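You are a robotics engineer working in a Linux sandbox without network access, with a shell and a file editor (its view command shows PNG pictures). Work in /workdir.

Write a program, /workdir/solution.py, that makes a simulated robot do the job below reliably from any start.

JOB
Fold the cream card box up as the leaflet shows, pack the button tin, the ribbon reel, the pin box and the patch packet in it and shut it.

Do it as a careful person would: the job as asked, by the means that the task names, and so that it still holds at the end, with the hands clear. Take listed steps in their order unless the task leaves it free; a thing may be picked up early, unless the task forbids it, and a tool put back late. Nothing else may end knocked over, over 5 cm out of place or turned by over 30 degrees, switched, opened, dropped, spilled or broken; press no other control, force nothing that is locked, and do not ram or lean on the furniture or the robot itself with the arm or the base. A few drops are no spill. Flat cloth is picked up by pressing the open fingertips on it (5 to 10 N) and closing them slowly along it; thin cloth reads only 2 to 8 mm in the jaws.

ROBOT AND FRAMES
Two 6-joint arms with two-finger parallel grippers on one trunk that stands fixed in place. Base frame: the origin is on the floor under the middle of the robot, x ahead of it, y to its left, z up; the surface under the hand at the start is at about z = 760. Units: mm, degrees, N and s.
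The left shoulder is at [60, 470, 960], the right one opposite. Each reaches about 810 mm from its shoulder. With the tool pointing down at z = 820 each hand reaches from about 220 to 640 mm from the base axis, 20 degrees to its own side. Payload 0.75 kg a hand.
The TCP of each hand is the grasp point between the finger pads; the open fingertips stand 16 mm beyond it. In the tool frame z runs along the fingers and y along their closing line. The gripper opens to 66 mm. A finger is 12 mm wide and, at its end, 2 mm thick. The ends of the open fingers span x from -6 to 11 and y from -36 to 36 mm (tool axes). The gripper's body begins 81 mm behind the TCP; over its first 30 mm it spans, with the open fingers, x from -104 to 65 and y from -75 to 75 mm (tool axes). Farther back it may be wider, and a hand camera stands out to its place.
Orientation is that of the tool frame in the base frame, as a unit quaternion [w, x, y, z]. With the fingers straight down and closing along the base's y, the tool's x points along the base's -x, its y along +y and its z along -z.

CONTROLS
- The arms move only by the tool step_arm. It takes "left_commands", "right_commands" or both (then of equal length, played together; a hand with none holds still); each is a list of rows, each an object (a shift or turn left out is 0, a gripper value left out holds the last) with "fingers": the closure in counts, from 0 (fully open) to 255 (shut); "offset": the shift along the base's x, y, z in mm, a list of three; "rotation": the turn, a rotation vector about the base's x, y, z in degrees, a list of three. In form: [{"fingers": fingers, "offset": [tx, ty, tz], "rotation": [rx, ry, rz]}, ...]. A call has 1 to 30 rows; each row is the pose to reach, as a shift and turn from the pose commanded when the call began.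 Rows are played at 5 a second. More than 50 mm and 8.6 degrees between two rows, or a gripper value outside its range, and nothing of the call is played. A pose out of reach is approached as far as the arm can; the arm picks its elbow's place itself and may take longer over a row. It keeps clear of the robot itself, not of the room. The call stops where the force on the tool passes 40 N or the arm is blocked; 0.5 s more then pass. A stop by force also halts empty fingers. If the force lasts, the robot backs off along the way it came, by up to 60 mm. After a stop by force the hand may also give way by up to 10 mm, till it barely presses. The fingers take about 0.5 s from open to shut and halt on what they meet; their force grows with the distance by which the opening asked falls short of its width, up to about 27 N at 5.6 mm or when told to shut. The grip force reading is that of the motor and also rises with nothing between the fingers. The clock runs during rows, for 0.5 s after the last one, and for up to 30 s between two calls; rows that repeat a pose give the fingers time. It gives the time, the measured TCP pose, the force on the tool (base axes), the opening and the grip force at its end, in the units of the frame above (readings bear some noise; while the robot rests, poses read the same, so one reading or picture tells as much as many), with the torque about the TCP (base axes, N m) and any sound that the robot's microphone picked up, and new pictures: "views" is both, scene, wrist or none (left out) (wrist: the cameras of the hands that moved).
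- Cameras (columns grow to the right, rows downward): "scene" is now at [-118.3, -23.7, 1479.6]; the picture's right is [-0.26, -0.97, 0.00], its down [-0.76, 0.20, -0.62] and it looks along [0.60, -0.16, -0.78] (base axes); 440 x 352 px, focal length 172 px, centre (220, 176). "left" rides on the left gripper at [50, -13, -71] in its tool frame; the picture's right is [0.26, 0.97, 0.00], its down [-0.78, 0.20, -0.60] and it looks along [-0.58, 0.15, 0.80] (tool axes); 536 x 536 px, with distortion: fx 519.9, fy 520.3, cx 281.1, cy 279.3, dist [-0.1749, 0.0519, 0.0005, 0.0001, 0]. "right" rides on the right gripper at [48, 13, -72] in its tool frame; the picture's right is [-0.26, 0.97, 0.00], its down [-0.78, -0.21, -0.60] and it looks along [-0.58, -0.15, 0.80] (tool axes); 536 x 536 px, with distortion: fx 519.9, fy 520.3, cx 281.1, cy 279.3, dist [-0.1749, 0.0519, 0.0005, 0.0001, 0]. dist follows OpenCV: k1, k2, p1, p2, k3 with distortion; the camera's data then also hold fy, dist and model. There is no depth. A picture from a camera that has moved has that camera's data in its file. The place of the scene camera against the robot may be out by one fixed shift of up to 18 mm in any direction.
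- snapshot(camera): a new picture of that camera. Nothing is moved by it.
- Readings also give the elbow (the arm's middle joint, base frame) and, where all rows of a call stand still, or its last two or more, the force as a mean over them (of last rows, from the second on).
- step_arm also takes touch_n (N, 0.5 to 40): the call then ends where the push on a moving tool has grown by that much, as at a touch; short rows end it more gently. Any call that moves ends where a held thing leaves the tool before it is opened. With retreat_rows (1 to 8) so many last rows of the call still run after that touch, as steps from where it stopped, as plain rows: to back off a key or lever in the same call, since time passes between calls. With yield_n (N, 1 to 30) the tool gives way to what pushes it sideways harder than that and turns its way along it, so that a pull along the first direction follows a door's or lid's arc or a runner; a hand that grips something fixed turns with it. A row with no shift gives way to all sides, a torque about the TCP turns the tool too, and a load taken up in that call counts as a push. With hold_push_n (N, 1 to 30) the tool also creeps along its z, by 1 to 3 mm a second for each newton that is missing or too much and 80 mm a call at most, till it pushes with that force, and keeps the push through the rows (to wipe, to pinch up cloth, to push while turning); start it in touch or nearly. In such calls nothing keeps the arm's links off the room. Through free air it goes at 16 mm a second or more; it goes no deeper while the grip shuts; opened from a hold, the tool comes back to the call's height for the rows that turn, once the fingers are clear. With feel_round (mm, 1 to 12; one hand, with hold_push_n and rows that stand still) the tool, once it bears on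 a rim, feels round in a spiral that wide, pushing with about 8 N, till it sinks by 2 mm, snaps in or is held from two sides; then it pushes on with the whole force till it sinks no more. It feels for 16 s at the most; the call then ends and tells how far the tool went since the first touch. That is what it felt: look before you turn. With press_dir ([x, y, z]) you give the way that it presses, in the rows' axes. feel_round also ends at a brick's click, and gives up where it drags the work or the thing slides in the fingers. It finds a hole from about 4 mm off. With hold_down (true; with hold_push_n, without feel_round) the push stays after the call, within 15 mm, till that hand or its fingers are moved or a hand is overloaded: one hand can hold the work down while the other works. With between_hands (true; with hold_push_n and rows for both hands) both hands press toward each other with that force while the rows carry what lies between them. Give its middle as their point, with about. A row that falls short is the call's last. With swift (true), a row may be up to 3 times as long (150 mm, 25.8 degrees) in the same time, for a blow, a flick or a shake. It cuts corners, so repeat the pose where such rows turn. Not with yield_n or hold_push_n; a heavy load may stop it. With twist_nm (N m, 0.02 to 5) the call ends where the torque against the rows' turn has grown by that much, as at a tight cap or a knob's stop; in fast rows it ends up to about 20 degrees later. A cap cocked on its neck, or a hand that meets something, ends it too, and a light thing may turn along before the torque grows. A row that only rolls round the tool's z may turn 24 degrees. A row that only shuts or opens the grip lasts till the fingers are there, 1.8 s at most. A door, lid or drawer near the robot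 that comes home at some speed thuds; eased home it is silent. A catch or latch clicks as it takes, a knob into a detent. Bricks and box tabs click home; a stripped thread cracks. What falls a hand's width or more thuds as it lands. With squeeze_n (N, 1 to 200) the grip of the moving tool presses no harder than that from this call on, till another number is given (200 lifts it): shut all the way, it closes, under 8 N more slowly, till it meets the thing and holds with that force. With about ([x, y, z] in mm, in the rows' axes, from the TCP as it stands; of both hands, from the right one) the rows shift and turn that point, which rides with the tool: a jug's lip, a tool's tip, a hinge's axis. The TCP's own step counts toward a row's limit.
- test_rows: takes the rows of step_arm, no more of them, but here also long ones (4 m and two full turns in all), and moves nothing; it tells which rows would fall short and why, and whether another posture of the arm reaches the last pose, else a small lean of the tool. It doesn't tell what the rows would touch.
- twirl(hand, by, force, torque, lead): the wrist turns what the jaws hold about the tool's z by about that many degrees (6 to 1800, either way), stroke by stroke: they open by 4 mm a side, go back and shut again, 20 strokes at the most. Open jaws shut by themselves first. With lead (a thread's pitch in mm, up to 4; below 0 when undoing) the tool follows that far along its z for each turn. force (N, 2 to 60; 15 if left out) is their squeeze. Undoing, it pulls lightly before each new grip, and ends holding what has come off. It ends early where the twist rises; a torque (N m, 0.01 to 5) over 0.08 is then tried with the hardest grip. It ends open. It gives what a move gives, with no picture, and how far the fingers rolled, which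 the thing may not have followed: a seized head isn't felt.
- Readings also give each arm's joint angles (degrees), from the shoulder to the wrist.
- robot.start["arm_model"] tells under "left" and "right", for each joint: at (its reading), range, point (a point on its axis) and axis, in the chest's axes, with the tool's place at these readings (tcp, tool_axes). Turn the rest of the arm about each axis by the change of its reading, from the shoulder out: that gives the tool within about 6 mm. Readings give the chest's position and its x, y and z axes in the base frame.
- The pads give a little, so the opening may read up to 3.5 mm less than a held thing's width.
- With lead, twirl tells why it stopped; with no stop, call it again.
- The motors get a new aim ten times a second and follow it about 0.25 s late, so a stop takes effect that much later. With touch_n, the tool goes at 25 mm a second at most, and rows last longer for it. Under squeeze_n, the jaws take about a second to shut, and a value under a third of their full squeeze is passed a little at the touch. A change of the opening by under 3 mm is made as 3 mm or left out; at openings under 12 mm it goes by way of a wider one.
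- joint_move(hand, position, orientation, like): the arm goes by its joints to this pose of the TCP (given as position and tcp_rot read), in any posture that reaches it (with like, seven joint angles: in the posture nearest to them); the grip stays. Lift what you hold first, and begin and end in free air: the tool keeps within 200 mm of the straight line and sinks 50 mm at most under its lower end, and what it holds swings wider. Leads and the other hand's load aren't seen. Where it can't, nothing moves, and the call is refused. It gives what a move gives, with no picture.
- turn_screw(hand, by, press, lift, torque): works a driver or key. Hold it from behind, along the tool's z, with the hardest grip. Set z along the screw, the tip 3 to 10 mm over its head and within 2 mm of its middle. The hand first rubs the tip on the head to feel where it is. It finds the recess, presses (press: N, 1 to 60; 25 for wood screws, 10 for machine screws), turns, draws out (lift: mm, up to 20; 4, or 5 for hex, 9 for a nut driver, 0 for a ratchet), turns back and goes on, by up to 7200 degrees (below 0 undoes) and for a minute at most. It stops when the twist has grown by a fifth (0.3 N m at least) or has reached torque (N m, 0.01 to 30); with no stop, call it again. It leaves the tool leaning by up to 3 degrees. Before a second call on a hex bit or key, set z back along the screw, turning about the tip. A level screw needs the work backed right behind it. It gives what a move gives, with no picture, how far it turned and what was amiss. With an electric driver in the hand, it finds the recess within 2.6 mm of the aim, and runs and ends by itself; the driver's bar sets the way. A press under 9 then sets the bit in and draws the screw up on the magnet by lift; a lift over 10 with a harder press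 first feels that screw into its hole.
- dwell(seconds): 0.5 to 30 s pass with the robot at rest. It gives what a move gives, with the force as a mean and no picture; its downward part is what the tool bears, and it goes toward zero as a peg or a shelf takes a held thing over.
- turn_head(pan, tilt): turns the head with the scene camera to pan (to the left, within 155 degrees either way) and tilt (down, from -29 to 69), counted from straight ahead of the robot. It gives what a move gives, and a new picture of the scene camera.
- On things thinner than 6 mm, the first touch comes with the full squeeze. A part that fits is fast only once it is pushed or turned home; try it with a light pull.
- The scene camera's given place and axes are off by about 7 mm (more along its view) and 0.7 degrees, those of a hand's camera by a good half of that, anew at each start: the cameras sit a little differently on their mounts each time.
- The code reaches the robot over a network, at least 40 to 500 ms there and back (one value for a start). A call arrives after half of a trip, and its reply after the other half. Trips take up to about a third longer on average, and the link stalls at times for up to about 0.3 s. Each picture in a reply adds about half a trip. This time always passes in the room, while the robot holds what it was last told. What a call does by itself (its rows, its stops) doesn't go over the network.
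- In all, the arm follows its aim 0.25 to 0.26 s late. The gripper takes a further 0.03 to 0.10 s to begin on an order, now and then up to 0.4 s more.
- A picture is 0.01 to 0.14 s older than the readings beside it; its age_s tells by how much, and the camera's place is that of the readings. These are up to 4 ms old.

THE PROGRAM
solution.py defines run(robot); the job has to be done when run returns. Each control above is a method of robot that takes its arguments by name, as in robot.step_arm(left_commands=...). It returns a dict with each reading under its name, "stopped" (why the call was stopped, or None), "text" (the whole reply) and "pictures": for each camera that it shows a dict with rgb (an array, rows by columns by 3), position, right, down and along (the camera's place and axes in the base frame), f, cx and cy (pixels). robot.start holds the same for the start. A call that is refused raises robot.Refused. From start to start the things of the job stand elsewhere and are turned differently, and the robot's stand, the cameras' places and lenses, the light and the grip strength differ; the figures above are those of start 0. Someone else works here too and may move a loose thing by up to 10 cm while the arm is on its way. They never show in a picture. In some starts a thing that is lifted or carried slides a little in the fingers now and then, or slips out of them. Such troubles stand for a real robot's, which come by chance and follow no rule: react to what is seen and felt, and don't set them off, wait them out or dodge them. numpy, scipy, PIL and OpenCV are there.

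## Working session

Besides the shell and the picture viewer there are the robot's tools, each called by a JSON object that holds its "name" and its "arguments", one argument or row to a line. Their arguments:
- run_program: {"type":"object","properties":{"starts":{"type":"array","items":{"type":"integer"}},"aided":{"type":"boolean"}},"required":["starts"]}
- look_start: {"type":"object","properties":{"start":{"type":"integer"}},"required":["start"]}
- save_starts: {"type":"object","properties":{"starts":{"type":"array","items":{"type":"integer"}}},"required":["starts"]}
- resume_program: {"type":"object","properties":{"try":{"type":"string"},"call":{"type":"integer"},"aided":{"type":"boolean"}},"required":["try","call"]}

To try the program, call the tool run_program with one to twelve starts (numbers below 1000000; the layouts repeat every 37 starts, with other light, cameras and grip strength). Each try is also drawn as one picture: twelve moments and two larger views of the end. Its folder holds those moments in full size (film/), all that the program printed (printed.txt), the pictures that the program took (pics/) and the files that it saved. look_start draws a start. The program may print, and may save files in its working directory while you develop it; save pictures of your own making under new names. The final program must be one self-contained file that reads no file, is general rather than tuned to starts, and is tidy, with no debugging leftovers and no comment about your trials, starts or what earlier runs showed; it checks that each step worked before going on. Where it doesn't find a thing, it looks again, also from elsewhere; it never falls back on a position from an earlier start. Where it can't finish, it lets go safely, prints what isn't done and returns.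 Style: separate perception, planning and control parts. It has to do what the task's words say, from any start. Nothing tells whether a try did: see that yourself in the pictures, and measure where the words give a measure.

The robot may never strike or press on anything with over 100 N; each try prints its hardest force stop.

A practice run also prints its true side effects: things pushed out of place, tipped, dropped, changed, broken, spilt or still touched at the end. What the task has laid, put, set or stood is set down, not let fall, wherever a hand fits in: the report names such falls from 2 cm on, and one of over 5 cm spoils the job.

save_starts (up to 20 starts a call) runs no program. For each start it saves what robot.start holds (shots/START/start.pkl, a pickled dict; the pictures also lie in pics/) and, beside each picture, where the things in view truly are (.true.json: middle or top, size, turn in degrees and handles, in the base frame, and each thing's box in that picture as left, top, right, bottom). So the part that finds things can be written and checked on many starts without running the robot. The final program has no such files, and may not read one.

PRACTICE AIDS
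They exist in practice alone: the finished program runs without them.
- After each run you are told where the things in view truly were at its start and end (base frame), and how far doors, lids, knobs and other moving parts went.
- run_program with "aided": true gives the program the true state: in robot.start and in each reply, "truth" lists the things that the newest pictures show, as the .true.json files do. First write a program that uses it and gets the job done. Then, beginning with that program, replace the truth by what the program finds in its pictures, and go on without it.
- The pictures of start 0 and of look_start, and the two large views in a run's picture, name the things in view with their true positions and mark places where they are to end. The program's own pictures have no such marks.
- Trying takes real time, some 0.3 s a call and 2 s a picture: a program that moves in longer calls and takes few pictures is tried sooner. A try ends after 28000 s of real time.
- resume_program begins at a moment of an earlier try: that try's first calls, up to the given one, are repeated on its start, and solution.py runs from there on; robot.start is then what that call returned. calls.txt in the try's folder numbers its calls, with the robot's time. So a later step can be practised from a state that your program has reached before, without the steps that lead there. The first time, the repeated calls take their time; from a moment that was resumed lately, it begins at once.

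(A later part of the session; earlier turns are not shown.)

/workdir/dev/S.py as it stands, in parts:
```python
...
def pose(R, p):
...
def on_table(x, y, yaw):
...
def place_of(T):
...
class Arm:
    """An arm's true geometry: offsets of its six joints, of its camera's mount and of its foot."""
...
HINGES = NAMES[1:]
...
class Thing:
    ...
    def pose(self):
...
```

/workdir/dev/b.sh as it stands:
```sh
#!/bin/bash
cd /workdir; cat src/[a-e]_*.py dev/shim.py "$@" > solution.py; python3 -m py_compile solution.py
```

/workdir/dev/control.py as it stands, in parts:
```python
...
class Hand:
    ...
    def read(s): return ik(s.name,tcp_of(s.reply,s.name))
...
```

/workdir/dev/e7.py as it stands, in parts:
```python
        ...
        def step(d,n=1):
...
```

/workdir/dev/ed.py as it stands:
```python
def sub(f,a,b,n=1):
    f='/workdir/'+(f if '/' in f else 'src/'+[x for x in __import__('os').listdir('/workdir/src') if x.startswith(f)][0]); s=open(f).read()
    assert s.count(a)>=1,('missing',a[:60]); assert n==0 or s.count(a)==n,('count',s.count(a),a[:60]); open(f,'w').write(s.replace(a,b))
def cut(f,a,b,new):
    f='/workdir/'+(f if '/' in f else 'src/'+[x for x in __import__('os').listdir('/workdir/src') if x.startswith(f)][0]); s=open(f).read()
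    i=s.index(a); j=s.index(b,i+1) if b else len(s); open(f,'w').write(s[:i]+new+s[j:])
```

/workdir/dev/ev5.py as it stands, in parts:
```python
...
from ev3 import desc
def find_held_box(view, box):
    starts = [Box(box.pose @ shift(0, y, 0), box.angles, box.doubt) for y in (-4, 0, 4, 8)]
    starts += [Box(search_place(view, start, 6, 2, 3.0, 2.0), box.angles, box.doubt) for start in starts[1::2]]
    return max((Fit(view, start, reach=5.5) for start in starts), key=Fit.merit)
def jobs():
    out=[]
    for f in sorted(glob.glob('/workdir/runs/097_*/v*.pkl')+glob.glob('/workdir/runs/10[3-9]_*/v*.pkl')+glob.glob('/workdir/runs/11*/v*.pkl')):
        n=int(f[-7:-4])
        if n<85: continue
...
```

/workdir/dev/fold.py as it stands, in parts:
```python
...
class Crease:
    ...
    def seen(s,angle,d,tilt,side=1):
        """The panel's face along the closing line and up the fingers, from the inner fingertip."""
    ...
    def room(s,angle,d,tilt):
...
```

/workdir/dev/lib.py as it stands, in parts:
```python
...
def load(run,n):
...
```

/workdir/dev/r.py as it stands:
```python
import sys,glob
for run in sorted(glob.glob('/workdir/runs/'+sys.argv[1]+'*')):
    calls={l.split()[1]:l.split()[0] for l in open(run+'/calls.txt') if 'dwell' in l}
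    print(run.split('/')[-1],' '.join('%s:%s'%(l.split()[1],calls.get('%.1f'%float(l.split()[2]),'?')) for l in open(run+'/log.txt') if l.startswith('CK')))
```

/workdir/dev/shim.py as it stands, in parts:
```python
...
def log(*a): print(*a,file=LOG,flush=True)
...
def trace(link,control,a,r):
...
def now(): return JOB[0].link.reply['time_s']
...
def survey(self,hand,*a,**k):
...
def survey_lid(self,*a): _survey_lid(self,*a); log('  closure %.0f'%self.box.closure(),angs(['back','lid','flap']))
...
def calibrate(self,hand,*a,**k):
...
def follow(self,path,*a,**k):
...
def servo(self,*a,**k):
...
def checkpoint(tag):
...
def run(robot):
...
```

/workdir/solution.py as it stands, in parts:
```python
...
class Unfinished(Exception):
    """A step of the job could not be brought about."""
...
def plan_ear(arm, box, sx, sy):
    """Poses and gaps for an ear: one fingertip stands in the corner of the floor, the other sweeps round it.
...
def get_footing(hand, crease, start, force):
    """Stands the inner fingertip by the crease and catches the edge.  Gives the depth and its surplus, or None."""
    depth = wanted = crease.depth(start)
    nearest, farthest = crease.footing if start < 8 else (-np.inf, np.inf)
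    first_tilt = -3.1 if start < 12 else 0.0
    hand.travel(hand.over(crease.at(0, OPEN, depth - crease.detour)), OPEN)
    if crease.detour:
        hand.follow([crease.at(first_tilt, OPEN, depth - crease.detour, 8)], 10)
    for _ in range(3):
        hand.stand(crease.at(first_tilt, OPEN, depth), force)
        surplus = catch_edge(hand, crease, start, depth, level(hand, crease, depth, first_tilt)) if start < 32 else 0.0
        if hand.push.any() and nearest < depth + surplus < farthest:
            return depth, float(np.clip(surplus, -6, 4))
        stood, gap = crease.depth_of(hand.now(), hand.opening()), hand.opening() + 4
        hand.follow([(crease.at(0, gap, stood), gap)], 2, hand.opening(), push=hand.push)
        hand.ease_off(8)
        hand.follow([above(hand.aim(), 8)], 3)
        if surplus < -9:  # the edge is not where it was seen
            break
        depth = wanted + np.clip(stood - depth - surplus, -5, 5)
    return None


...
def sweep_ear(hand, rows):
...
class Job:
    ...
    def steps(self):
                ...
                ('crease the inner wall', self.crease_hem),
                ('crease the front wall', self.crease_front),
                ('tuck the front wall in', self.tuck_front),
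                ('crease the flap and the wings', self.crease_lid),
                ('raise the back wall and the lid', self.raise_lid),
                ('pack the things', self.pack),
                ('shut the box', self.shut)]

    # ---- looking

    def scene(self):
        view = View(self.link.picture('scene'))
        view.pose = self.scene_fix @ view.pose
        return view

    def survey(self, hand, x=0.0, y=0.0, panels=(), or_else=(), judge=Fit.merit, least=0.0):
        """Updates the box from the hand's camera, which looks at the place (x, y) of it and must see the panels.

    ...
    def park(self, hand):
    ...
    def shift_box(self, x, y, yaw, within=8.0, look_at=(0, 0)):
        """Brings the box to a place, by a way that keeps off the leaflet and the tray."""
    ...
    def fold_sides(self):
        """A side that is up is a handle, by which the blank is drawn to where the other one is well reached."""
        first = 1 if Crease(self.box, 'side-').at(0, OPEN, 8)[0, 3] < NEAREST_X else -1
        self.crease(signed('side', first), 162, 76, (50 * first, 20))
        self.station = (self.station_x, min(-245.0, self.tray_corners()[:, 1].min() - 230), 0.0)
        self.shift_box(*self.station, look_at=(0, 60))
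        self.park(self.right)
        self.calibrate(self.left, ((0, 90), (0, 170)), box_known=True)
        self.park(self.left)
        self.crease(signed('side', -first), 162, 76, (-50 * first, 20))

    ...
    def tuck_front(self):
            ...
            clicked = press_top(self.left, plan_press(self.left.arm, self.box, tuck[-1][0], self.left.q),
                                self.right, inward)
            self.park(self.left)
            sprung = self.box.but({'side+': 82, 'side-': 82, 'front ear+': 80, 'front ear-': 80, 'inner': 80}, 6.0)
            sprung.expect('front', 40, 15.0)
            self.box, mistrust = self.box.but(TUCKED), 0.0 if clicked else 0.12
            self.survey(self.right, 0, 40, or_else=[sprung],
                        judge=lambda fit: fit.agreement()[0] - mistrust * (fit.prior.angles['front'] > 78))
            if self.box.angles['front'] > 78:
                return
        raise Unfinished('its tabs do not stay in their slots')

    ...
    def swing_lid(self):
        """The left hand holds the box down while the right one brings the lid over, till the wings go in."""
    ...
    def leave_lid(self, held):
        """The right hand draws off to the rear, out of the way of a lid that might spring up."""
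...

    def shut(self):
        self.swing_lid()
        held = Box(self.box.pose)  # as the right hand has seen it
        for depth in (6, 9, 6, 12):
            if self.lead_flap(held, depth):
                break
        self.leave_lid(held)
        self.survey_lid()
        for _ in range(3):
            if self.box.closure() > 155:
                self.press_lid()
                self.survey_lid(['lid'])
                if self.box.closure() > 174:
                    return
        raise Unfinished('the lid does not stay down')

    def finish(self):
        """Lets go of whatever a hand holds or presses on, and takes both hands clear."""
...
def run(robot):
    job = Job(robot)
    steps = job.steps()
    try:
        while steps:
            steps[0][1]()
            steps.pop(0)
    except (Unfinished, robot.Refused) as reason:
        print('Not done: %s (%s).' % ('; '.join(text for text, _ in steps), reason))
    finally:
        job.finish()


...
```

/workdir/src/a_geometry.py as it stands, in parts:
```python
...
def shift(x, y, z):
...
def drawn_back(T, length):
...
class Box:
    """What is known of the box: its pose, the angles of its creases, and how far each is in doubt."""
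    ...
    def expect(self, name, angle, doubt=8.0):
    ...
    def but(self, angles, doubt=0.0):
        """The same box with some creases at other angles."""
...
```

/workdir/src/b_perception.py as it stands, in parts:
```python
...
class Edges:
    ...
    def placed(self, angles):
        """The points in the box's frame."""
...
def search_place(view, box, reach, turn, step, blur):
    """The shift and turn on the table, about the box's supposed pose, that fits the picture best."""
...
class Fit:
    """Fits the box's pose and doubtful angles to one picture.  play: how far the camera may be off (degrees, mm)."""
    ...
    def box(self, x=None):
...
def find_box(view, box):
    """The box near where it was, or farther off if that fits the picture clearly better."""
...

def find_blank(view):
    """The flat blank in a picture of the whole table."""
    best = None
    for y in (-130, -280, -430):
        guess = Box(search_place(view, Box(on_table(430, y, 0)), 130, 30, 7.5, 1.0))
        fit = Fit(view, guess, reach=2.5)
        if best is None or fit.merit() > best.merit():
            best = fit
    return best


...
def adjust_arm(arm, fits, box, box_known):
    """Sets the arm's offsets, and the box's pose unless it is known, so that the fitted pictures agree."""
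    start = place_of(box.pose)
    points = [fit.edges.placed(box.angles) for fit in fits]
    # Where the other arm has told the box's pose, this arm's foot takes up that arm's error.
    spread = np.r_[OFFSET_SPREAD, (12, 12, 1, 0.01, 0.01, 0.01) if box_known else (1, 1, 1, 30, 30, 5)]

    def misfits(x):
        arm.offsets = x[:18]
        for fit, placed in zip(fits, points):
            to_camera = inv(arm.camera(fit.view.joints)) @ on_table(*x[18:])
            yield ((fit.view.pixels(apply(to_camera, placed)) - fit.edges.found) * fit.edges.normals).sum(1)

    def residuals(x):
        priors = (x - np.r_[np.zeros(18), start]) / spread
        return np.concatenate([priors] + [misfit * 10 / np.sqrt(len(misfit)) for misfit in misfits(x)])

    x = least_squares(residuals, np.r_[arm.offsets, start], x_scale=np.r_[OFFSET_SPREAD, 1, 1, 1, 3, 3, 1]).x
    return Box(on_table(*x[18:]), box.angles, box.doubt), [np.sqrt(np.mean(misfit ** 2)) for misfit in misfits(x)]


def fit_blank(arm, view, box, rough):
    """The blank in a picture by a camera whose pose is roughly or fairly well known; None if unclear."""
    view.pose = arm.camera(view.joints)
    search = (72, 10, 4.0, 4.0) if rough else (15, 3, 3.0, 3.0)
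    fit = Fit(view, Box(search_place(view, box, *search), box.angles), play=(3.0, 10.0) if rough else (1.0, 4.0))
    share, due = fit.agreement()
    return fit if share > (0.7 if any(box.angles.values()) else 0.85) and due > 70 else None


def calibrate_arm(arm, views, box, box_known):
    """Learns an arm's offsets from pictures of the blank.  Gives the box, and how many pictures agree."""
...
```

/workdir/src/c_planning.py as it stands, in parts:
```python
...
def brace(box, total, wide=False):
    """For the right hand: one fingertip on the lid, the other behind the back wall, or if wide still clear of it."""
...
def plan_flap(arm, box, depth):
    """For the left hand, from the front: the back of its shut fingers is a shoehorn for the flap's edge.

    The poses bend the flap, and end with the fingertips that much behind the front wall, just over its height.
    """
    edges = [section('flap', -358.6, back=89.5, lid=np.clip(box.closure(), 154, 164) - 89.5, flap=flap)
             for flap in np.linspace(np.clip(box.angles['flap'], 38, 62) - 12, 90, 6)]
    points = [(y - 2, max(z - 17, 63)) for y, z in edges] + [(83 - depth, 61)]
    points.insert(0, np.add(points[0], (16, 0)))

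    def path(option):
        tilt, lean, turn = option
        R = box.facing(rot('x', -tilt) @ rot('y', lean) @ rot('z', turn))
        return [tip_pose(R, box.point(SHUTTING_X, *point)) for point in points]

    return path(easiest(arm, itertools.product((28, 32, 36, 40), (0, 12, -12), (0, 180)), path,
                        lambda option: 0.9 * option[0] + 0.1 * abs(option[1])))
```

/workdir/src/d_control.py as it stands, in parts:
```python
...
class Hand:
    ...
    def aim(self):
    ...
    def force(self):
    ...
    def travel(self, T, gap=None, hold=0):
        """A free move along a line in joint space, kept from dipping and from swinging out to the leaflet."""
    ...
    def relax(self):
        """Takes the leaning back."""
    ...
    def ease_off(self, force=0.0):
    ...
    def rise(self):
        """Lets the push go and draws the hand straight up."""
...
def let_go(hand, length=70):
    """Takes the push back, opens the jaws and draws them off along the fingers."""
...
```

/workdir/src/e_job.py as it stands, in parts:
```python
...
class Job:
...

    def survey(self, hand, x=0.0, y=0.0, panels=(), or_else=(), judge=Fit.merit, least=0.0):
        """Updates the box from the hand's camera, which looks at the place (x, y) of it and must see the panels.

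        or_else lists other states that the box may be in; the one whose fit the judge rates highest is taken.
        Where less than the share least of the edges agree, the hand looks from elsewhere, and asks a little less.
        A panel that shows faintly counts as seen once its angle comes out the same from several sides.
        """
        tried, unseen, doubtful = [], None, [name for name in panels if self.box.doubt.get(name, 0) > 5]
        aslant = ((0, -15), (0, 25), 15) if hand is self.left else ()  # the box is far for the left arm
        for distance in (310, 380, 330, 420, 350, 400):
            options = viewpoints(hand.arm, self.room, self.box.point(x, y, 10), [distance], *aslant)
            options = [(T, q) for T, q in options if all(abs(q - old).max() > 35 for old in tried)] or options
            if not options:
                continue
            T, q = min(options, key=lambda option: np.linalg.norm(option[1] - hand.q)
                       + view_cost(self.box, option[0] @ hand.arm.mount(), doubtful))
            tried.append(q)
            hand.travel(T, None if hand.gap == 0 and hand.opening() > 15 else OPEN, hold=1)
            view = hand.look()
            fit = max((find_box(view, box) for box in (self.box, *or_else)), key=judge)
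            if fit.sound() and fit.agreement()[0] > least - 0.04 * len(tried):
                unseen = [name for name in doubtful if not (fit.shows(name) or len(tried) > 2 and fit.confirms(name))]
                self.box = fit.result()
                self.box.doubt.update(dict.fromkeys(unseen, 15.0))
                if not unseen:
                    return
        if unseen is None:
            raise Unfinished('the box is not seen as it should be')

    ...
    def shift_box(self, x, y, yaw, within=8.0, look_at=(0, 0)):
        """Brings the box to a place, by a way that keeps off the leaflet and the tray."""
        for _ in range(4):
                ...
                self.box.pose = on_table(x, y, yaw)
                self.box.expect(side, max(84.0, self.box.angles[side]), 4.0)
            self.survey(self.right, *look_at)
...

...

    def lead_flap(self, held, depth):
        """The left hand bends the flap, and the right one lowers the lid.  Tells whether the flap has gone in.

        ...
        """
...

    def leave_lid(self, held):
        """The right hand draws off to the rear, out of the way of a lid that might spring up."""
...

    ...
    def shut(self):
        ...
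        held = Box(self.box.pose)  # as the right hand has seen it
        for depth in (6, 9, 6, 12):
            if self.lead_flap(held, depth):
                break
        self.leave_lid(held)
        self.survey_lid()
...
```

View /workdir/v/a.png

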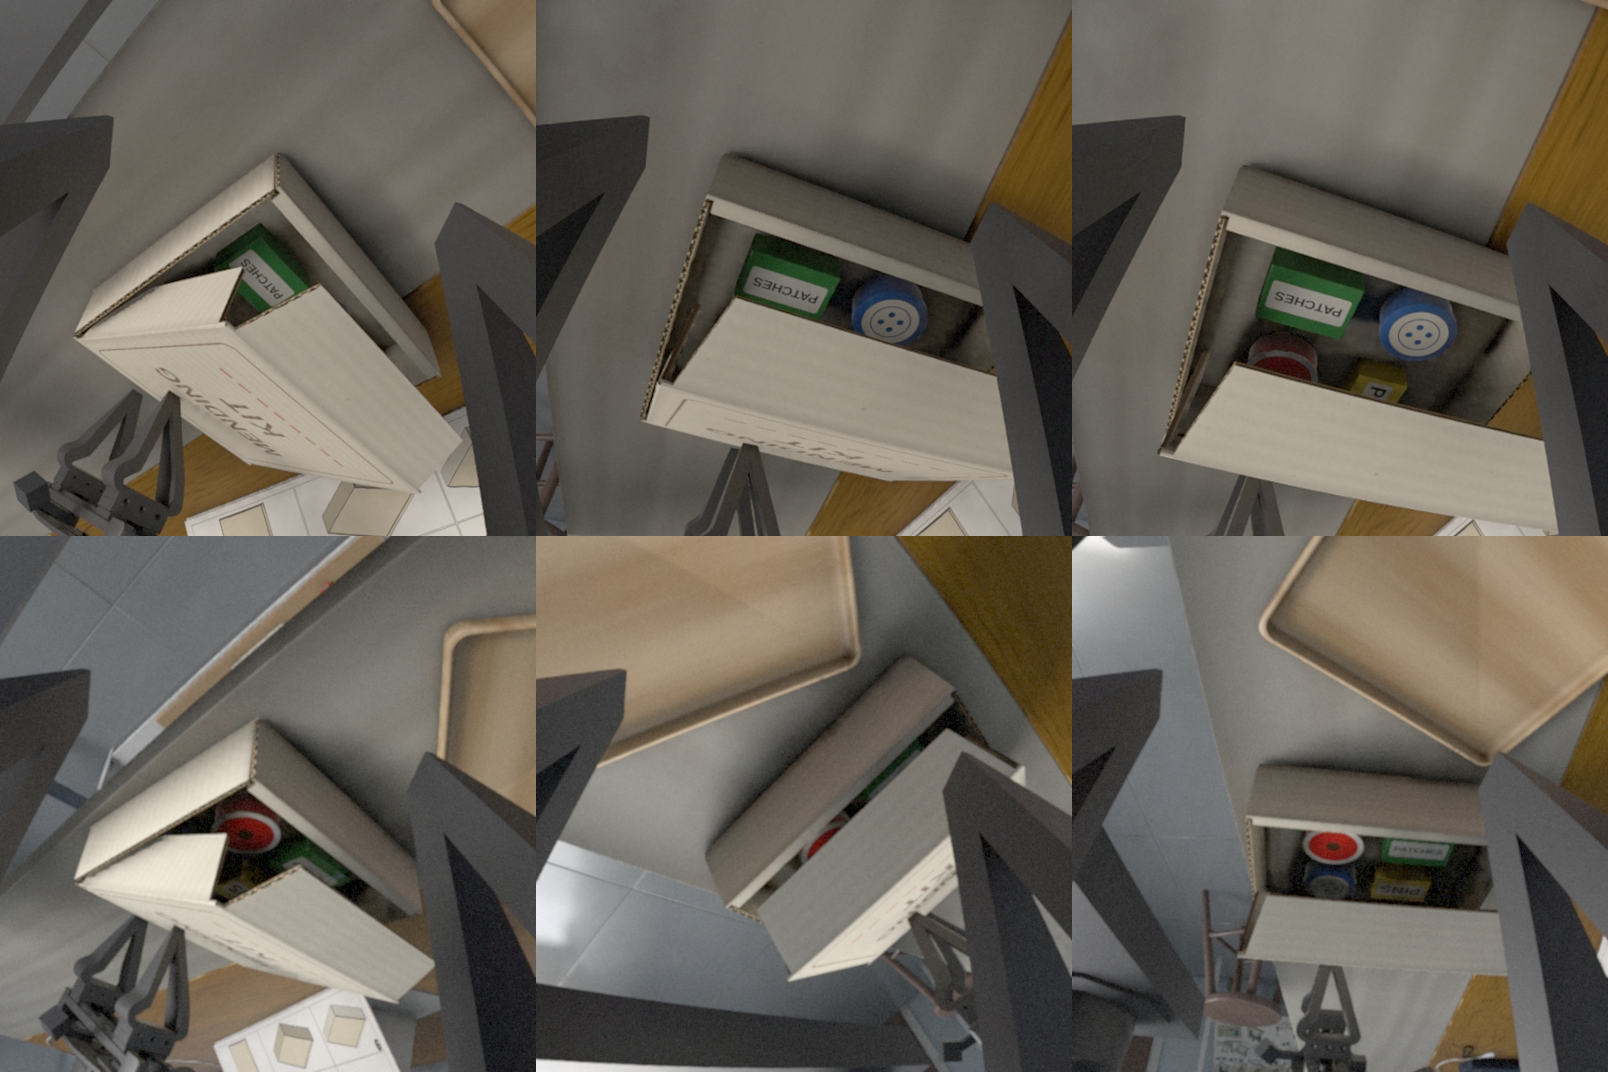

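```bash
cd /workdir/dev; python3 - <<'EOF'
from lib import *
import re
J=pickle.load(open('ev3_jobs.pkl','rb')); seen=set()
for r,n in J:
    if r in seen: continue
    seen.add(r)
    v,b,d=load(r,n); arm=Arm('left')
    b.angles['flap']=48
    p=plan_flap(arm,b,6); R=b.pose[:3,:3].T@p[-1][:3,:3]
    L=open('/workdir/runs/%s/trace.txt'%r).read().split('\n')
    t0=float(re.search(r'CK pack (\S+)',open('/workdir/runs/%s/log.txt'%r).read()).group(1))
    out=[];fl=None;lid=None
    for l in L:
        m=re.search(r' t(\d+) ',l)
        if not m or int(m.group(1))<t0: continue
        k=re.search(r'flap=(\d+)',l); fl=int(k.group(1)) if k else fl
        k=re.search(r'lid=(\d+)',l); lid=int(k.group(1)) if k else lid
        k=re.search(r'l\[(-?\d+) (\d+) (\d+)\]',l)
        if 'lead_flap' in l and k and int(k.group(2))<84 and int(k.group(3))<70: out.append((lid,fl,int(k.group(2)),int(k.group(3))))
        if out and 'let_go' in l: break
    if out: print('%-12s z%s x%s'%(r,np.round(R[:,2],2),np.round(R[:,0],2)),'first',out[0],out[min(2,len(out)-1)],'max',max(out,key=lambda o:o[1]),'last',out[-1])
EOF
```

```text
097_start13  z[ 0.2 -0.5 -0.9] x[1.  0.1 0.2] first (68, 96, 83, 69) (69, 98, 82, 66) max (75, 108, 79, 57) last (88, 90, 83, 58)
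097_start16  z[ 0.2 -0.5 -0.9] x[1.  0.1 0.2] first (70, 92, 83, 67) (72, 92, 83, 67) max (76, 105, 77, 60) last (86, 96, 80, 63)
097_start20  z[ 0.2 -0.5 -0.9] x[1.  0.1 0.2] first (65, 106, 77, 62) (67, 106, 78, 57) max (70, 110, 76, 60) last (87, 102, 83, 57)
097_start22  z[ 0.2 -0.5 -0.9] x[1.  0.1 0.2] first (70, 94, 82, 69) (70, 94, 82, 68) max (71, 106, 76, 60) last (83, 100, 79, 59)
097_start30  z[ 0.2 -0.5 -0.9] x[1.  0.1 0.2] first (68, 101, 83, 65) (72, 98, 83, 59) max (70, 110, 77, 52) last (74, 107, 83, 54)
097_start31  z[ 0.2 -0.5 -0.9] x[1.  0.1 0.2] first (70, 94, 82, 67) (71, 92, 83, 63) max (73, 103, 76, 59) last (90, 89, 73, 65)
097_start4   z[ 0.2 -0.5 -0.9] x[1.  0.1 0.2] first (69, 96, 82, 69) (70, 95, 83, 67) max (70, 109, 77, 60) last (85, 97, 83, 61)
103_start10  z[ 0.2 -0.5 -0.9] x[1.  0.1 0.2] first (73, 102, 79, 60) (73, 103, 77, 61) max (70, 109, 77, 59) last (83, 102, 82, 56)
103_start14  z[ 0.2 -0.5 -0.9] x[1.  0.1 0.2] first (56, 80, 81, 58) (54, 84, 77, 62) max (53, 86, 77, 59) last (53, 77, 81, 58)
103_start27  z[ 0.2 -0.5 -0.9] x[1.  0.1 0.2] first (64, 103, 78, 62) (64, 105, 77, 62) max (68, 112, 74, 62) last (83, 104, 80, 58)
103_start5   z[ 0.2 -0.5 -0.9] x[1.  0.1 0.2] first (70, 97, 81, 68) (71, 94, 82, 67) max (72, 108, 76, 61) last (85, 93, 82, 64)
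104_start0   z[ 0.2 -0.5 -0.9] x[1.  0.1 0.2] first (70, 96, 83, 65) (71, 97, 82, 64) max (71, 110, 75, 61) last (84, 102, 81, 61)
104_start12  z[ 0.2 -0.5 -0.9] x[1.  0.1 0.2] first (67, 113, 76, 62) (67, 113, 77, 61) max (70, 119, 79, 54) last (71, 106, 83, 55)
104_start15  z[ 0.2 -0.5 -0.9] x[1.  0.1 0.2] first (73, 100, 77, 60) (73, 101, 76, 62) max (70, 103, 77, 61) last (82, 98, 80, 64)
104_start17  z[ 0.2 -0.5 -0.9] x[1.  0.1 0.2] first (70, 91, 83, 68) (73, 90, 83, 64) max (80, 104, 77, 59) last (86, 96, 79, 61)
104_start18  z[ 0.2 -0.5 -0.9] x[1.  0.1 0.2] first (61, 97, 79, 63) (61, 100, 77, 63) max (65, 113, 72, 62) last (85, 98, 79, 60)
104_start19  z[ 0.2 -0.5 -0.9] x[1.  0.1 0.2] first (69, 94, 83, 69) (69, 96, 82, 67) max (75, 109, 76, 60) last (85, 94, 82, 59)
104_start2   z[ 0.2 -0.5 -0.9] x[1.  0.1 0.2] first (65, 99, 82, 69) (68, 99, 82, 67) max (73, 110, 77, 60) last (84, 102, 79, 58)
104_start21  z[ 0.2 -0.5 -0.9] x[1.  0.1 0.2] first (69, 102, 82, 66) (69, 103, 82, 65) max (70, 113, 76, 62) last (81, 105, 82, 55)
104_start24  z[ 0.2 -0.5 -0.9] x[1.  0.1 0.2] first (65, 103, 77, 63) (65, 103, 76, 61) max (80, 105, 74, 58) last (85, 99, 79, 65)
104_start9   z[ 0.2 -0.5 -0.9] x[1.  0.1 0.2] first (64, 106, 83, 66) (69, 107, 81, 60) max (67, 117, 78, 57) last (80, 112, 83, 55)
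```

```bash
cd /workdir/dev; grep -n "def but" -A12 ../src/a_geometry.py; grep -n "def expect" -A8 ../src/a_geometry.py; grep -n "lead_flap\|find_box\|def survey\|_survey" -n shim.py; cat > p1.py <<'EOF'
from ed import *
sub('b',"def find_blank(view):",'''def find_held_box(view, box):
    """The box where a hand keeps it, give or take a few millimetres."""
    guesses = [Box(box.pose @ shift(0, y, 0), box.angles, box.doubt) for y in (-4, 0, 4, 8)]
    guesses += [Box(search_place(view, guess, 6, 2, 3.0, 2.0), box.angles, box.doubt) for guess in guesses[1::2]]
    return max((Fit(view, guess, reach=5.5) for guess in guesses), key=Fit.merit)


def find_blank(view):''')
sub('b',"""    points = [fit.edges.placed(box.angles) for fit in fits]""","""    points = [fit.edges.placed(fit.box().angles) for fit in fits]""")
sub('b',"""    fit = Fit(view, Box(search_place(view, box, *search), box.angles), play=(3.0, 10.0) if rough else (1.0, 4.0))
""","""    box = Box(box.pose, box.angles, {name: 6.0 for name, angle in box.angles.items() if angle > 20})
    box.pose = search_place(view, box, *search)
    fit = Fit(view, box, play=(3.0, 10.0) if rough else (1.0, 4.0))
""")
sub('e',"judge=Fit.merit, least=0.0):","judge=Fit.merit, least=0.0, find=find_box):")
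sub('e',"max((find_box(view, box) for box","max((find(view, box) for box")
sub('e',"self.box.expect(side, max(84.0, self.box.angles[side]), 4.0)","self.box.expect(side, (self.box.angles[side] + max(84.0, self.box.angles[side])) / 2, 5.0)")
cut('e',"    def lead_flap(self","    def leave_lid",'''    def lid_follows(self, held, may_stay=True):
        """The right hand gives the lid room to rise.  It stays down only if the flap has gone in."""
        self.right.servo([brace(held, 158)], 2, within=0.8, limit=15)
        risen = [self.box.but({'back': 89.5}).but({'lid': lid}, 3.0).but({'flap': flap}, 5.0)
                 for lid in (67, 58) for flap in ((50, 64) if may_stay else (50,))]
        down = [self.box.but({'back': 87.5}).but({'lid': lid}, 3.0).but({'flap': 90}, 5.0)
                for lid in ((85, 91) if may_stay else ())]
        self.box = risen[0]
        self.survey(self.left, -20, 50, or_else=risen[1:] + down, least=0.62, find=find_held_box)
        return self.box.angles['lid'] < 77

    def lead_flap(self, held, depth):
        """The left hand bends the flap, and the right one lowers the lid.

        The flap's spring is what keeps the box shut, so it is bent no farther than it takes to pass the front wall.
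        """
        left, right, inward = self.left, self.right, -held.pose[:3, 1]
        path = plan_flap(left.arm, self.box, depth)
        left.travel(drawn_back(path[0], 60), 0.0)
        left.servo(path[:1], 8, within=1.5, tries=2)
        left.servo(path[1:-1], 3, within=1.5, limit=14, tries=2, push=4 * inward)
        right.servo([], limit=15)
        left.servo(path[-1:], 2, within=1.0, limit=16, push=4 * inward)
        for closure in (162, 166, 171):
            if right.force()[2] < 23:
                right.servo([brace(held, closure)], 2, within=1.0, limit=17, tries=4)
                left.servo([], within=1.0, limit=14, tries=1 if closure < 170 else 0, push=4 * inward)
        left.ease_off()
        left.relax()
        left.follow([shift(*-25 * inward + (0, 0, 12)) @ left.aim()], 4)
        let_go(left)
        right.relax()

''')
sub('e',"""        for depth in (6, 9, 6, 12):
            if self.lead_flap(held, depth):
                break
""","""        self.box.pose = held.pose @ shift(0, 4, 0)  # which draws it forward a little
        self.lid_follows(held, may_stay=False)
        for depth in (6, 9, 3, 6, 12):
            self.lead_flap(held, depth)
            if not self.lid_follows(held):
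                break
""")
sub('c',"np.clip(box.angles['flap'], 38, 62) - 12","np.clip(box.angles['flap'], 38, 52) - 12")
EOF
python3 p1.py; cd ..; dev/b.sh; cd dev; python3 - <<'EOF'
from lib import *
import time
for r in ('104_start33','102_start27','104_start0','104_start12'):
    fs=sorted(glob.glob('/workdir/runs/%s/v*.pkl'%r)); V=[]
    for f in fs[10:50]:
        v,b,d=load(r,int(f[-7:-4]))
        if d.get('side',d.get('hand'))=='left' or getattr(v,'joints',None) is not None and v.pose[1,3]>-50 and b.angles['front']<5: V.append((v,b,d,f[-7:-4]))
    print(r,[x[3] for x in V],V[0][2].keys())
EOF
```

```text
340:    def but(self, angles, doubt=0.0):
341-        """The same box with some creases at other angles."""
342-        return Box(self.pose, {**self.angles, **angles}, {**self.doubt, **dict.fromkeys(angles, doubt)})
343-
344-    def closure(self):
345-        """How far the back wall and the lid are bent together; 180 when the box is shut."""
346-        return self.angles['back'] + self.angles['lid']
347-
348-    def point(self, x, y, z):
349-        return apply(self.pose, (x, y, z))
350-
351-    def facing(self, R):
352-        """A tool orientation that is given in the box's axes, counted from straight down."""
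336:    def expect(self, name, angle, doubt=8.0):
337-        self.angles[name] = float(angle)
338-        self.doubt[name] = doubt
339-
340-    def but(self, angles, doubt=0.0):
341-        """The same box with some creases at other angles."""
342-        return Box(self.pose, {**self.angles, **angles}, {**self.doubt, **dict.fromkeys(angles, doubt)})
343-
344-    def closure(self):
53:_survey=Job.survey
54:def survey(self,hand,*a,**k):
56:    try: _survey(self,hand,*a,**k)
60:_survey_lid=Job.survey_lid
61:def survey_lid(self,*a): _survey_lid(self,*a); log('  closure %.0f'%self.box.closure(),angs(['back','lid','flap']))
104_start33 ['018', '019', '020', '021', '022', '023', '024', '025', '026', '027', '028', '029', '030', '031', '032', '033', '034'] dict_keys(['view', 'side', 'prior', 'true', 'things', 'gap', 'offsets'])
102_start27 ['017', '018', '019', '020', '021', '022', '023', '024', '025', '026', '027', '028', '029', '030', '031', '032', '033'] dict_keys(['view', 'side', 'prior', 'true', 'things', 'gap', 'offsets'])
104_start0 ['017', '018', '019', '020', '021', '022', '023', '024', '025', '026', '045', '046', '047'] dict_keys(['view', 'side', 'prior', 'true', 'things', 'gap', 'offsets'])
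104_start12 ['017', '018', '019', '020', '021', '022', '023', '024', '025', '026', '027', '028', '029', '030', '031', '032', '033'] dict_keys(['view', 'side', 'prior', 'true', 'things', 'gap', 'offsets'])
```

```bash
cd /workdir/dev; cat > ev6.py <<'EOF'
from lib import *
from multiprocessing import Pool
def one(r):
    fs=sorted(glob.glob('/workdir/runs/%s/v*.pkl'%r)); V=[]; later=None
    for f in fs[10:70]:
        v,b,d=load(r,int(f[-7:-4]))
        if d['side']=='left' and b.angles['front']<5: V.append((v,b,d))
    out=r+' %d views'%len(V); t=time.time()
    arm=Arm('left'); b=V[0][1]
    box,n=calibrate_arm(arm,[x[0] for x in V[:10]],b,True)
    T=V[0][2]['true'][0]
    old=Arm('left'); old.offsets=V[-1][2]['offsets']
    return out+' agree %d box %s prior %s off %s %.0fs'%(n,place_of(box.pose)-place_of(T),place_of(b.pose)-place_of(T),arm.offsets[:12],time.time()-t)
if __name__=='__main__':
    for s in Pool(2).map(one,['104_start33','102_start27','104_start0','104_start12','104_start9','103_start14']): print(s)
EOF
python3 ev6.py; grep -h "cal left" ../runs/104_start{0,12,9}/log.txt ../runs/103_start14/log.txt
```

```text
104_start33 17 views agree 10 box [-2.3  8.8  0.9] prior [-2.3  8.8  0.9] off [ 1.2  0.6 -0.6  0.5 -2.9 -1.2 -0.2  0.3  0.2 -3.6 -2.4  3.6] 11s
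102_start27 17 views agree 7 box [3.7 6.3 1. ] prior [3.7 6.3 1. ] off [ 2.  -0.1 -0.  -2.8 -0.2  1.7 -0.1 -0.1 -0.1  2.5 -2.9  5.4] 10s
104_start0 10 views agree 9 box [ 0.5 11.3  0.9] prior [ 0.5 11.3  0.9] off [ 1.1 -0.3  0.3  0.4  1.4 -0.9 -0.   0.1  0.1 -3.3  5.   8.2] 11s
104_start12 17 views agree 10 box [ 6.2 -2.5 -0.2] prior [ 6.2 -2.5 -0.2] off [-1.4  0.6 -0.4  3.8 -2.   0.9  0.1  0.5  0.3  4.6  1.3  0. ] 12s
104_start9 10 views agree 10 box [-3.3  8.8  0.7] prior [-3.3  8.8  0.7] off [ 1.6  0.1 -0.1 -2.6 -3.  -3.6 -0.2 -0.2 -0.2  0.8  0.  -2.6] 11s
103_start14 10 views agree 10 box [-4.8  1.1 -0. ] prior [-4.8  1.1 -0. ] off [ 1.  -0.2 -0.4 -3.5 -0.1 -1.  -0.1  0.2  0.1 -0.6  3.4  3.4] 11s
 t265 cal left [1.1 -0.0 0.2 0.4 1.5 -0.9 0.0 -0.0 -0.0 -2.7 5.5 7.7] [0.5 11.3 0.9]
 t306 cal left [-1.2 0.2 0.3 3.8 -2.5 1.5 0.4 0.7 0.4 5.4 2.3 6.4] [6.2 -2.5 -0.2]
 t275 cal left [1.9 -0.3 -0.5 -2.5 -2.8 -3.2 -0.1 -0.1 -0.1 0.9 -0.7 4.8] [-3.3 8.8 0.7]
 t357 cal left [1.0 -0.4 -0.4 -3.5 -0.0 -0.9 -0.2 0.1 0.1 -0.2 2.9 3.3] [-4.8 1.1 -0.0]
```

```bash
cd /workdir/dev; cat > p1.py <<'EOF'
from ed import *
sub('b',"""    box = Box(box.pose, box.angles, {name: 6.0 for name, angle in box.angles.items() if angle > 20})
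""","""    box = Box(box.pose, box.angles, {name: 6.0 for name in HINGES if rough and box.angles[name] > 20})
""")
sub('b',"""    return Box(on_table(*x[18:]), box.angles, box.doubt), [np.sqrt(np.mean(misfit ** 2)) for misfit in misfits(x)]""",
"""    angles = {name: float(np.median([fit.box().angles[name] for fit in fits])) for name in box.angles}
    return Box(on_table(*x[18:]), angles, box.doubt), [np.sqrt(np.mean(misfit ** 2)) for misfit in misfits(x)]""")
EOF
python3 p1.py; sed -i "s/arm.offsets\[:12\],time.time()-t)/arm.offsets[:12],time.time()-t)+' %.1f %.1f '%(box.angles['side-']+box.angles['side+'],sum(V[0][2]['true'][1].get(k,0) for k in ('side-','side+')))+(str(apply(arm.tool(q),TIP)-apply(old.tool(q),TIP)) if (q:=old.joints(tip_pose(box.facing(rot('x',-35)),box.point(-50,85,55)))) is not None else '')/" ev6.py; python3 ev6.py
```

```text
104_start33 17 views agree 9 box [-2.3  8.8  0.9] prior [-2.3  8.8  0.9] off [ 0.7  0.3 -0.1  0.5 -2.9 -1.7 -0.1 -0.  -0.  -2.5 -1.  -0.3] 11s 75.0 76.3 
102_start27 17 views agree 5 box [3.7 6.3 1. ] prior [3.7 6.3 1. ] off [ 1.2 -1.  -0.1 -2.6  0.2  0.8 -0.5 -0.4 -0.4  3.8 -5.9 12. ] 11s 92.5 75.9 [-6.5  1.4 10.7]
104_start0 10 views agree 9 box [ 0.5 11.3  0.9] prior [ 0.5 11.3  0.9] off [ 1.1 -0.2  0.2  0.4  1.5 -0.9 -0.   0.1  0.1 -3.4  5.3  8. ] 10s 77.1 76.9 [ 1.  13.6 -1.5]
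104_start12 17 views agree 10 box [ 6.2 -2.5 -0.2] prior [ 6.2 -2.5 -0.2] off [-1.5  0.5 -0.4  3.8 -2.   0.8  0.1  0.5  0.3  4.4  1.   0.1] 11s 76.8 77.6 
104_start9 10 views agree 10 box [-3.3  8.8  0.7] prior [-3.3  8.8  0.7] off [ 1.7  0.3 -0.2 -2.6 -3.  -3.5 -0.1 -0.2 -0.2  0.9  0.2 -2.4] 10s 81.1 81.5 
103_start14 10 views agree 10 box [-4.8  1.1 -0. ] prior [-4.8  1.1 -0. ] off [ 1.  -0.2 -0.4 -3.5 -0.1 -1.  -0.2  0.2  0.1 -0.5  3.2  3.4] 11s 78.7 79.0 [-1.5  2.  11.6]
```

```bash
cd /workdir/dev; sed -n '/^def run/,$p' shim.py; sed -n '/^def take/,$p' ../src/d_control.py
```

```text
def run(robot):
    job=JOB[0]=Job(robot); absorb(robot.start); steps=[s for _,s in job.steps()]; names=[s.__name__ for s in steps]; first=0
    if robot.start['time_s']>0:
        import glob
        for f in sorted(glob.glob('/workdir/runs/*/ck_*.pkl'),reverse=True):
            d=pickle.load(open(f,'rb'))
            if isinstance(d,dict) and abs(d['t']-robot.start['time_s'])<.051 and np.linalg.norm(forward('right',d['job']['right'][1]['q'])[:3,3]-robot.start['right_position'])<25: break
        else: raise SystemExit('no checkpoint')
        vars(job).update({k:unplain(v,job.link) for k,v in d['job'].items()}); ANG.update(d['ANG']); TRUE.update(d['TRUE']); NS[0]=d['n']; job.left.room=job.right.room=job.room; job.link.hands=[job.left,job.right]; log('RESUME',f)
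        job.things={n:t if isinstance(t,Thing) else Thing(n,(*t,place_of(job.tray)[2])) for n,t in job.things.items()}
        if job.box.angles['front']>80 and job.box.doubt.get('front',0)>0: job.box=job.box.but(TUCKED)
        first=names.index(d['tag'])+1 if d['tag'] in names else len(names); OPT['from']=d['tag']
    try:
        if 'setup' in globals(): setup(job)
        for s in steps[first:]:
            if OPT.get('before')==s.__name__: break
            s(); checkpoint(s.__name__)
        if 'extra' in globals(): extra(job)
    except Exception as e:
        log('FAIL',repr(e),[(f.name,f.lineno) for f in traceback.extract_tb(e.__traceback__)][1:]); print('FAIL',e)
    if 'extra' not in globals(): job.finish()
    log('END',now(),angs())
def take(hand, hold, thing):
    """Grips a thing from above and lifts it.  Tells whether it came along."""
    T = hold.on(thing)
    hand.servo([(above(T, 50), hold.wide)], 10, tries=1)
    if lower(hand, T):
        hand.follow([], gap=0.0, hold=8, squeeze_n=14)
    if not holding(hand, hold):
        hand.follow([], gap=hold.wide, hold=3)
    hand.relax()
    hand.follow([above(T, 8)], 3)
    hand.follow([above(T, hold.LIFT)], 10)
    return hand.gap == 0 and holding(hand, hold)


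def put(hand, hold, thing):
    """Carries a held thing to its place and sets it down.  Tells whether the hand is rid of it."""
    T = hold.on(thing)
    hand.travel(above(T, hold.LIFT))
    hand.servo([], within=1.5, tries=2)
    if holding(hand, hold) and (lower(hand, T) or not holding(hand, hold)):
        hand.follow([above(T, -1.5)], 2, hold=1)
        hand.follow([], gap=hold.narrow, hold=3)
        hand.follow([above(T, 26)], 5)
    hand.relax()
    hand.follow([above(T, hold.LIFT)], 10)
    return hand.gap > 0 or not holding(hand, hold)


def release(hand):
    """Takes the push back, sets down what the jaws carry, loosens them and rises."""
    hand.ease_off()
    hand.relax()
    if hand.gap == 0 and hand.opening() > 15:
        lower(hand, above(hand.aim(), SHELF + 5 - apply(hand.aim(), TIP)[2]))
    if hand.reading('grasp_force') > 3 and hand.opening() > 1:
        hand.follow([], gap=min(OPEN, hand.opening() + 12), hold=3)
    hand.rise()
```

```bash
cd /workdir/dev; cat > p1.py <<'EOF'
from ed import *
sub('e',"""    # ---- looking
""","""    def do(self, step):
        \"\"\"Runs a step.  If it goes wrong, frees the hands, looks anew and takes it up once more.\"\"\"
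        try:
            step()
        except (Unfinished, self.link.robot.Refused) as reason:
            print('Starting a step again: %s.' % reason)
            self.finish()
            self.room.fence_y = np.inf
            if self.station_x is not None:
                self.survey(self.right)
            step()

    # ---- looking
""")
sub('e',"            steps[0][1]()\n","            job.do(steps[0][1])\n")
sub('e',"""        self.park(self.right)
        self.calibrate(self.left, ((0, 90), (0, 170)), box_known=True)
        self.park(self.left)
""","""        if not self.left.arm.calibrated:
            self.park(self.right)
            self.calibrate(self.left, ((0, 90), (0, 170)), box_known=True)
            self.park(self.left)
""")
sub('e',"""            for _ in range(3):
                self.shift_box(*self.station, within=20)
                sweep_ear(self.right, plan_ear(self.right.arm, self.box, sx, sy))
                self.box.expect(name, 72, 14.0)
                self.box.expect(side, min(self.box.angles[side], 74), 6.0)
                self.survey(self.right, 40 * sx, 50 * sy, panels=[name])
                if self.box.angles[name] > 62:
                    break
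            else:
                raise Unfinished('an ear springs back')
""","""            for _ in range(3):
                if self.box.angles[name] < 62:
                    self.shift_box(*self.station, within=20)
                    sweep_ear(self.right, plan_ear(self.right.arm, self.box, sx, sy))
                    self.box.expect(name, 72, 14.0)
                    self.box.expect(side, min(self.box.angles[side], 74), 6.0)
                    self.survey(self.right, 40 * sx, 50 * sy, panels=[name])
            if self.box.angles[name] < 62:
                raise Unfinished('an ear springs back')
""")
sub('e',"""        for _ in range(3):
            if self.box.angles['front'] < 30:
""","""        for _ in range(3):
            if self.box.angles['front'] > 78:
                return
            if self.box.angles['front'] < 30:
""")
sub('e',"""            if self.box.angles['front'] > 78:
                return
        raise Unfinished('its tabs do not stay in their slots')""","""        if self.box.angles['front'] <= 78:
            raise Unfinished('its tabs do not stay in their slots')""")
sub('e',"""    def shut(self):
        self.swing_lid()
""","""    def tuck_flap(self):
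        self.swing_lid()
""")
sub('e',"""        self.leave_lid(held)
        self.survey_lid()
""","""        self.leave_lid(held)

    def shut(self):
        if self.box.closure() < 155:
            self.tuck_flap()
        self.survey_lid()
""")
sub('dev/shim.py',"            s(); checkpoint(s.__name__)","            job.do(s); checkpoint(s.__name__)")
sub('dev/shim.py',"def run(robot):","_print=print\ndef print(*a,**k):\n    _print(*a,**k)\n    if 'file' not in k and str(a[0]).startswith(('Starting','The ')): log('RETRY',now(),*a,[(f.name,f.lineno) for f in traceback.extract_tb(sys.exc_info()[2])][1:])\nimport sys\ndef run(robot):")
EOF
python3 p1.py; grep -n "def log" -A3 shim.py; cd ..; dev/b.sh; python3 - <<'EOF'
import ast,builtins
src=open('/workdir/solution.py').read(); t=ast.parse(src)
names={n.id for n in ast.walk(t) if isinstance(n,ast.Name) and isinstance(n.ctx,ast.Load)}
defs={n.id for n in ast.walk(t) if isinstance(n,ast.Name) and not isinstance(n.ctx,ast.Load)}|{n.name for n in ast.walk(t) if isinstance(n,(ast.FunctionDef,ast.ClassDef,ast.ExceptHandler))}|{n.arg for n in ast.walk(t) if isinstance(n,ast.arg)}|{(a.asname or a.name) for n in ast.walk(t) if isinstance(n,(ast.Import,ast.ImportFrom)) for a in n.names}
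print(names-defs-set(dir(builtins)))
EOF
python3 dev/r.py 104 | grep -i "start12\|start26"
```

```text
7:def log(*a): print(*a,file=LOG,flush=True)
8-SHORT={'left side':'side+','right side':'side-','left front ear':'front ear+','right front ear':'front ear-','left back ear':'back ear+','right back ear':'back ear-','front wall':'front','wall top':'top','inner wall':'inner','back wall':'back','lid':'lid','left lid wing':'wing+','right lid wing':'wing-','lid flap':'flap'}
9-ABBR=lambda k:k.replace('front ear','fe').replace('back ear','be').replace('side','s').replace('wing','w')
10-def absorb(r):
{'setup', 'extra'}
104_start12 find_work:25 fold_sides:242 fold_ears:335 crease_hem:458 crease_front:503 tuck_front:627 crease_lid:881 raise_lid:940 pack:1224
104_start26 find_work:25 fold_sides:264 fold_ears:361 crease_hem:465 crease_front:512 tuck_front:622 crease_lid:876 raise_lid:938 pack:1094
```

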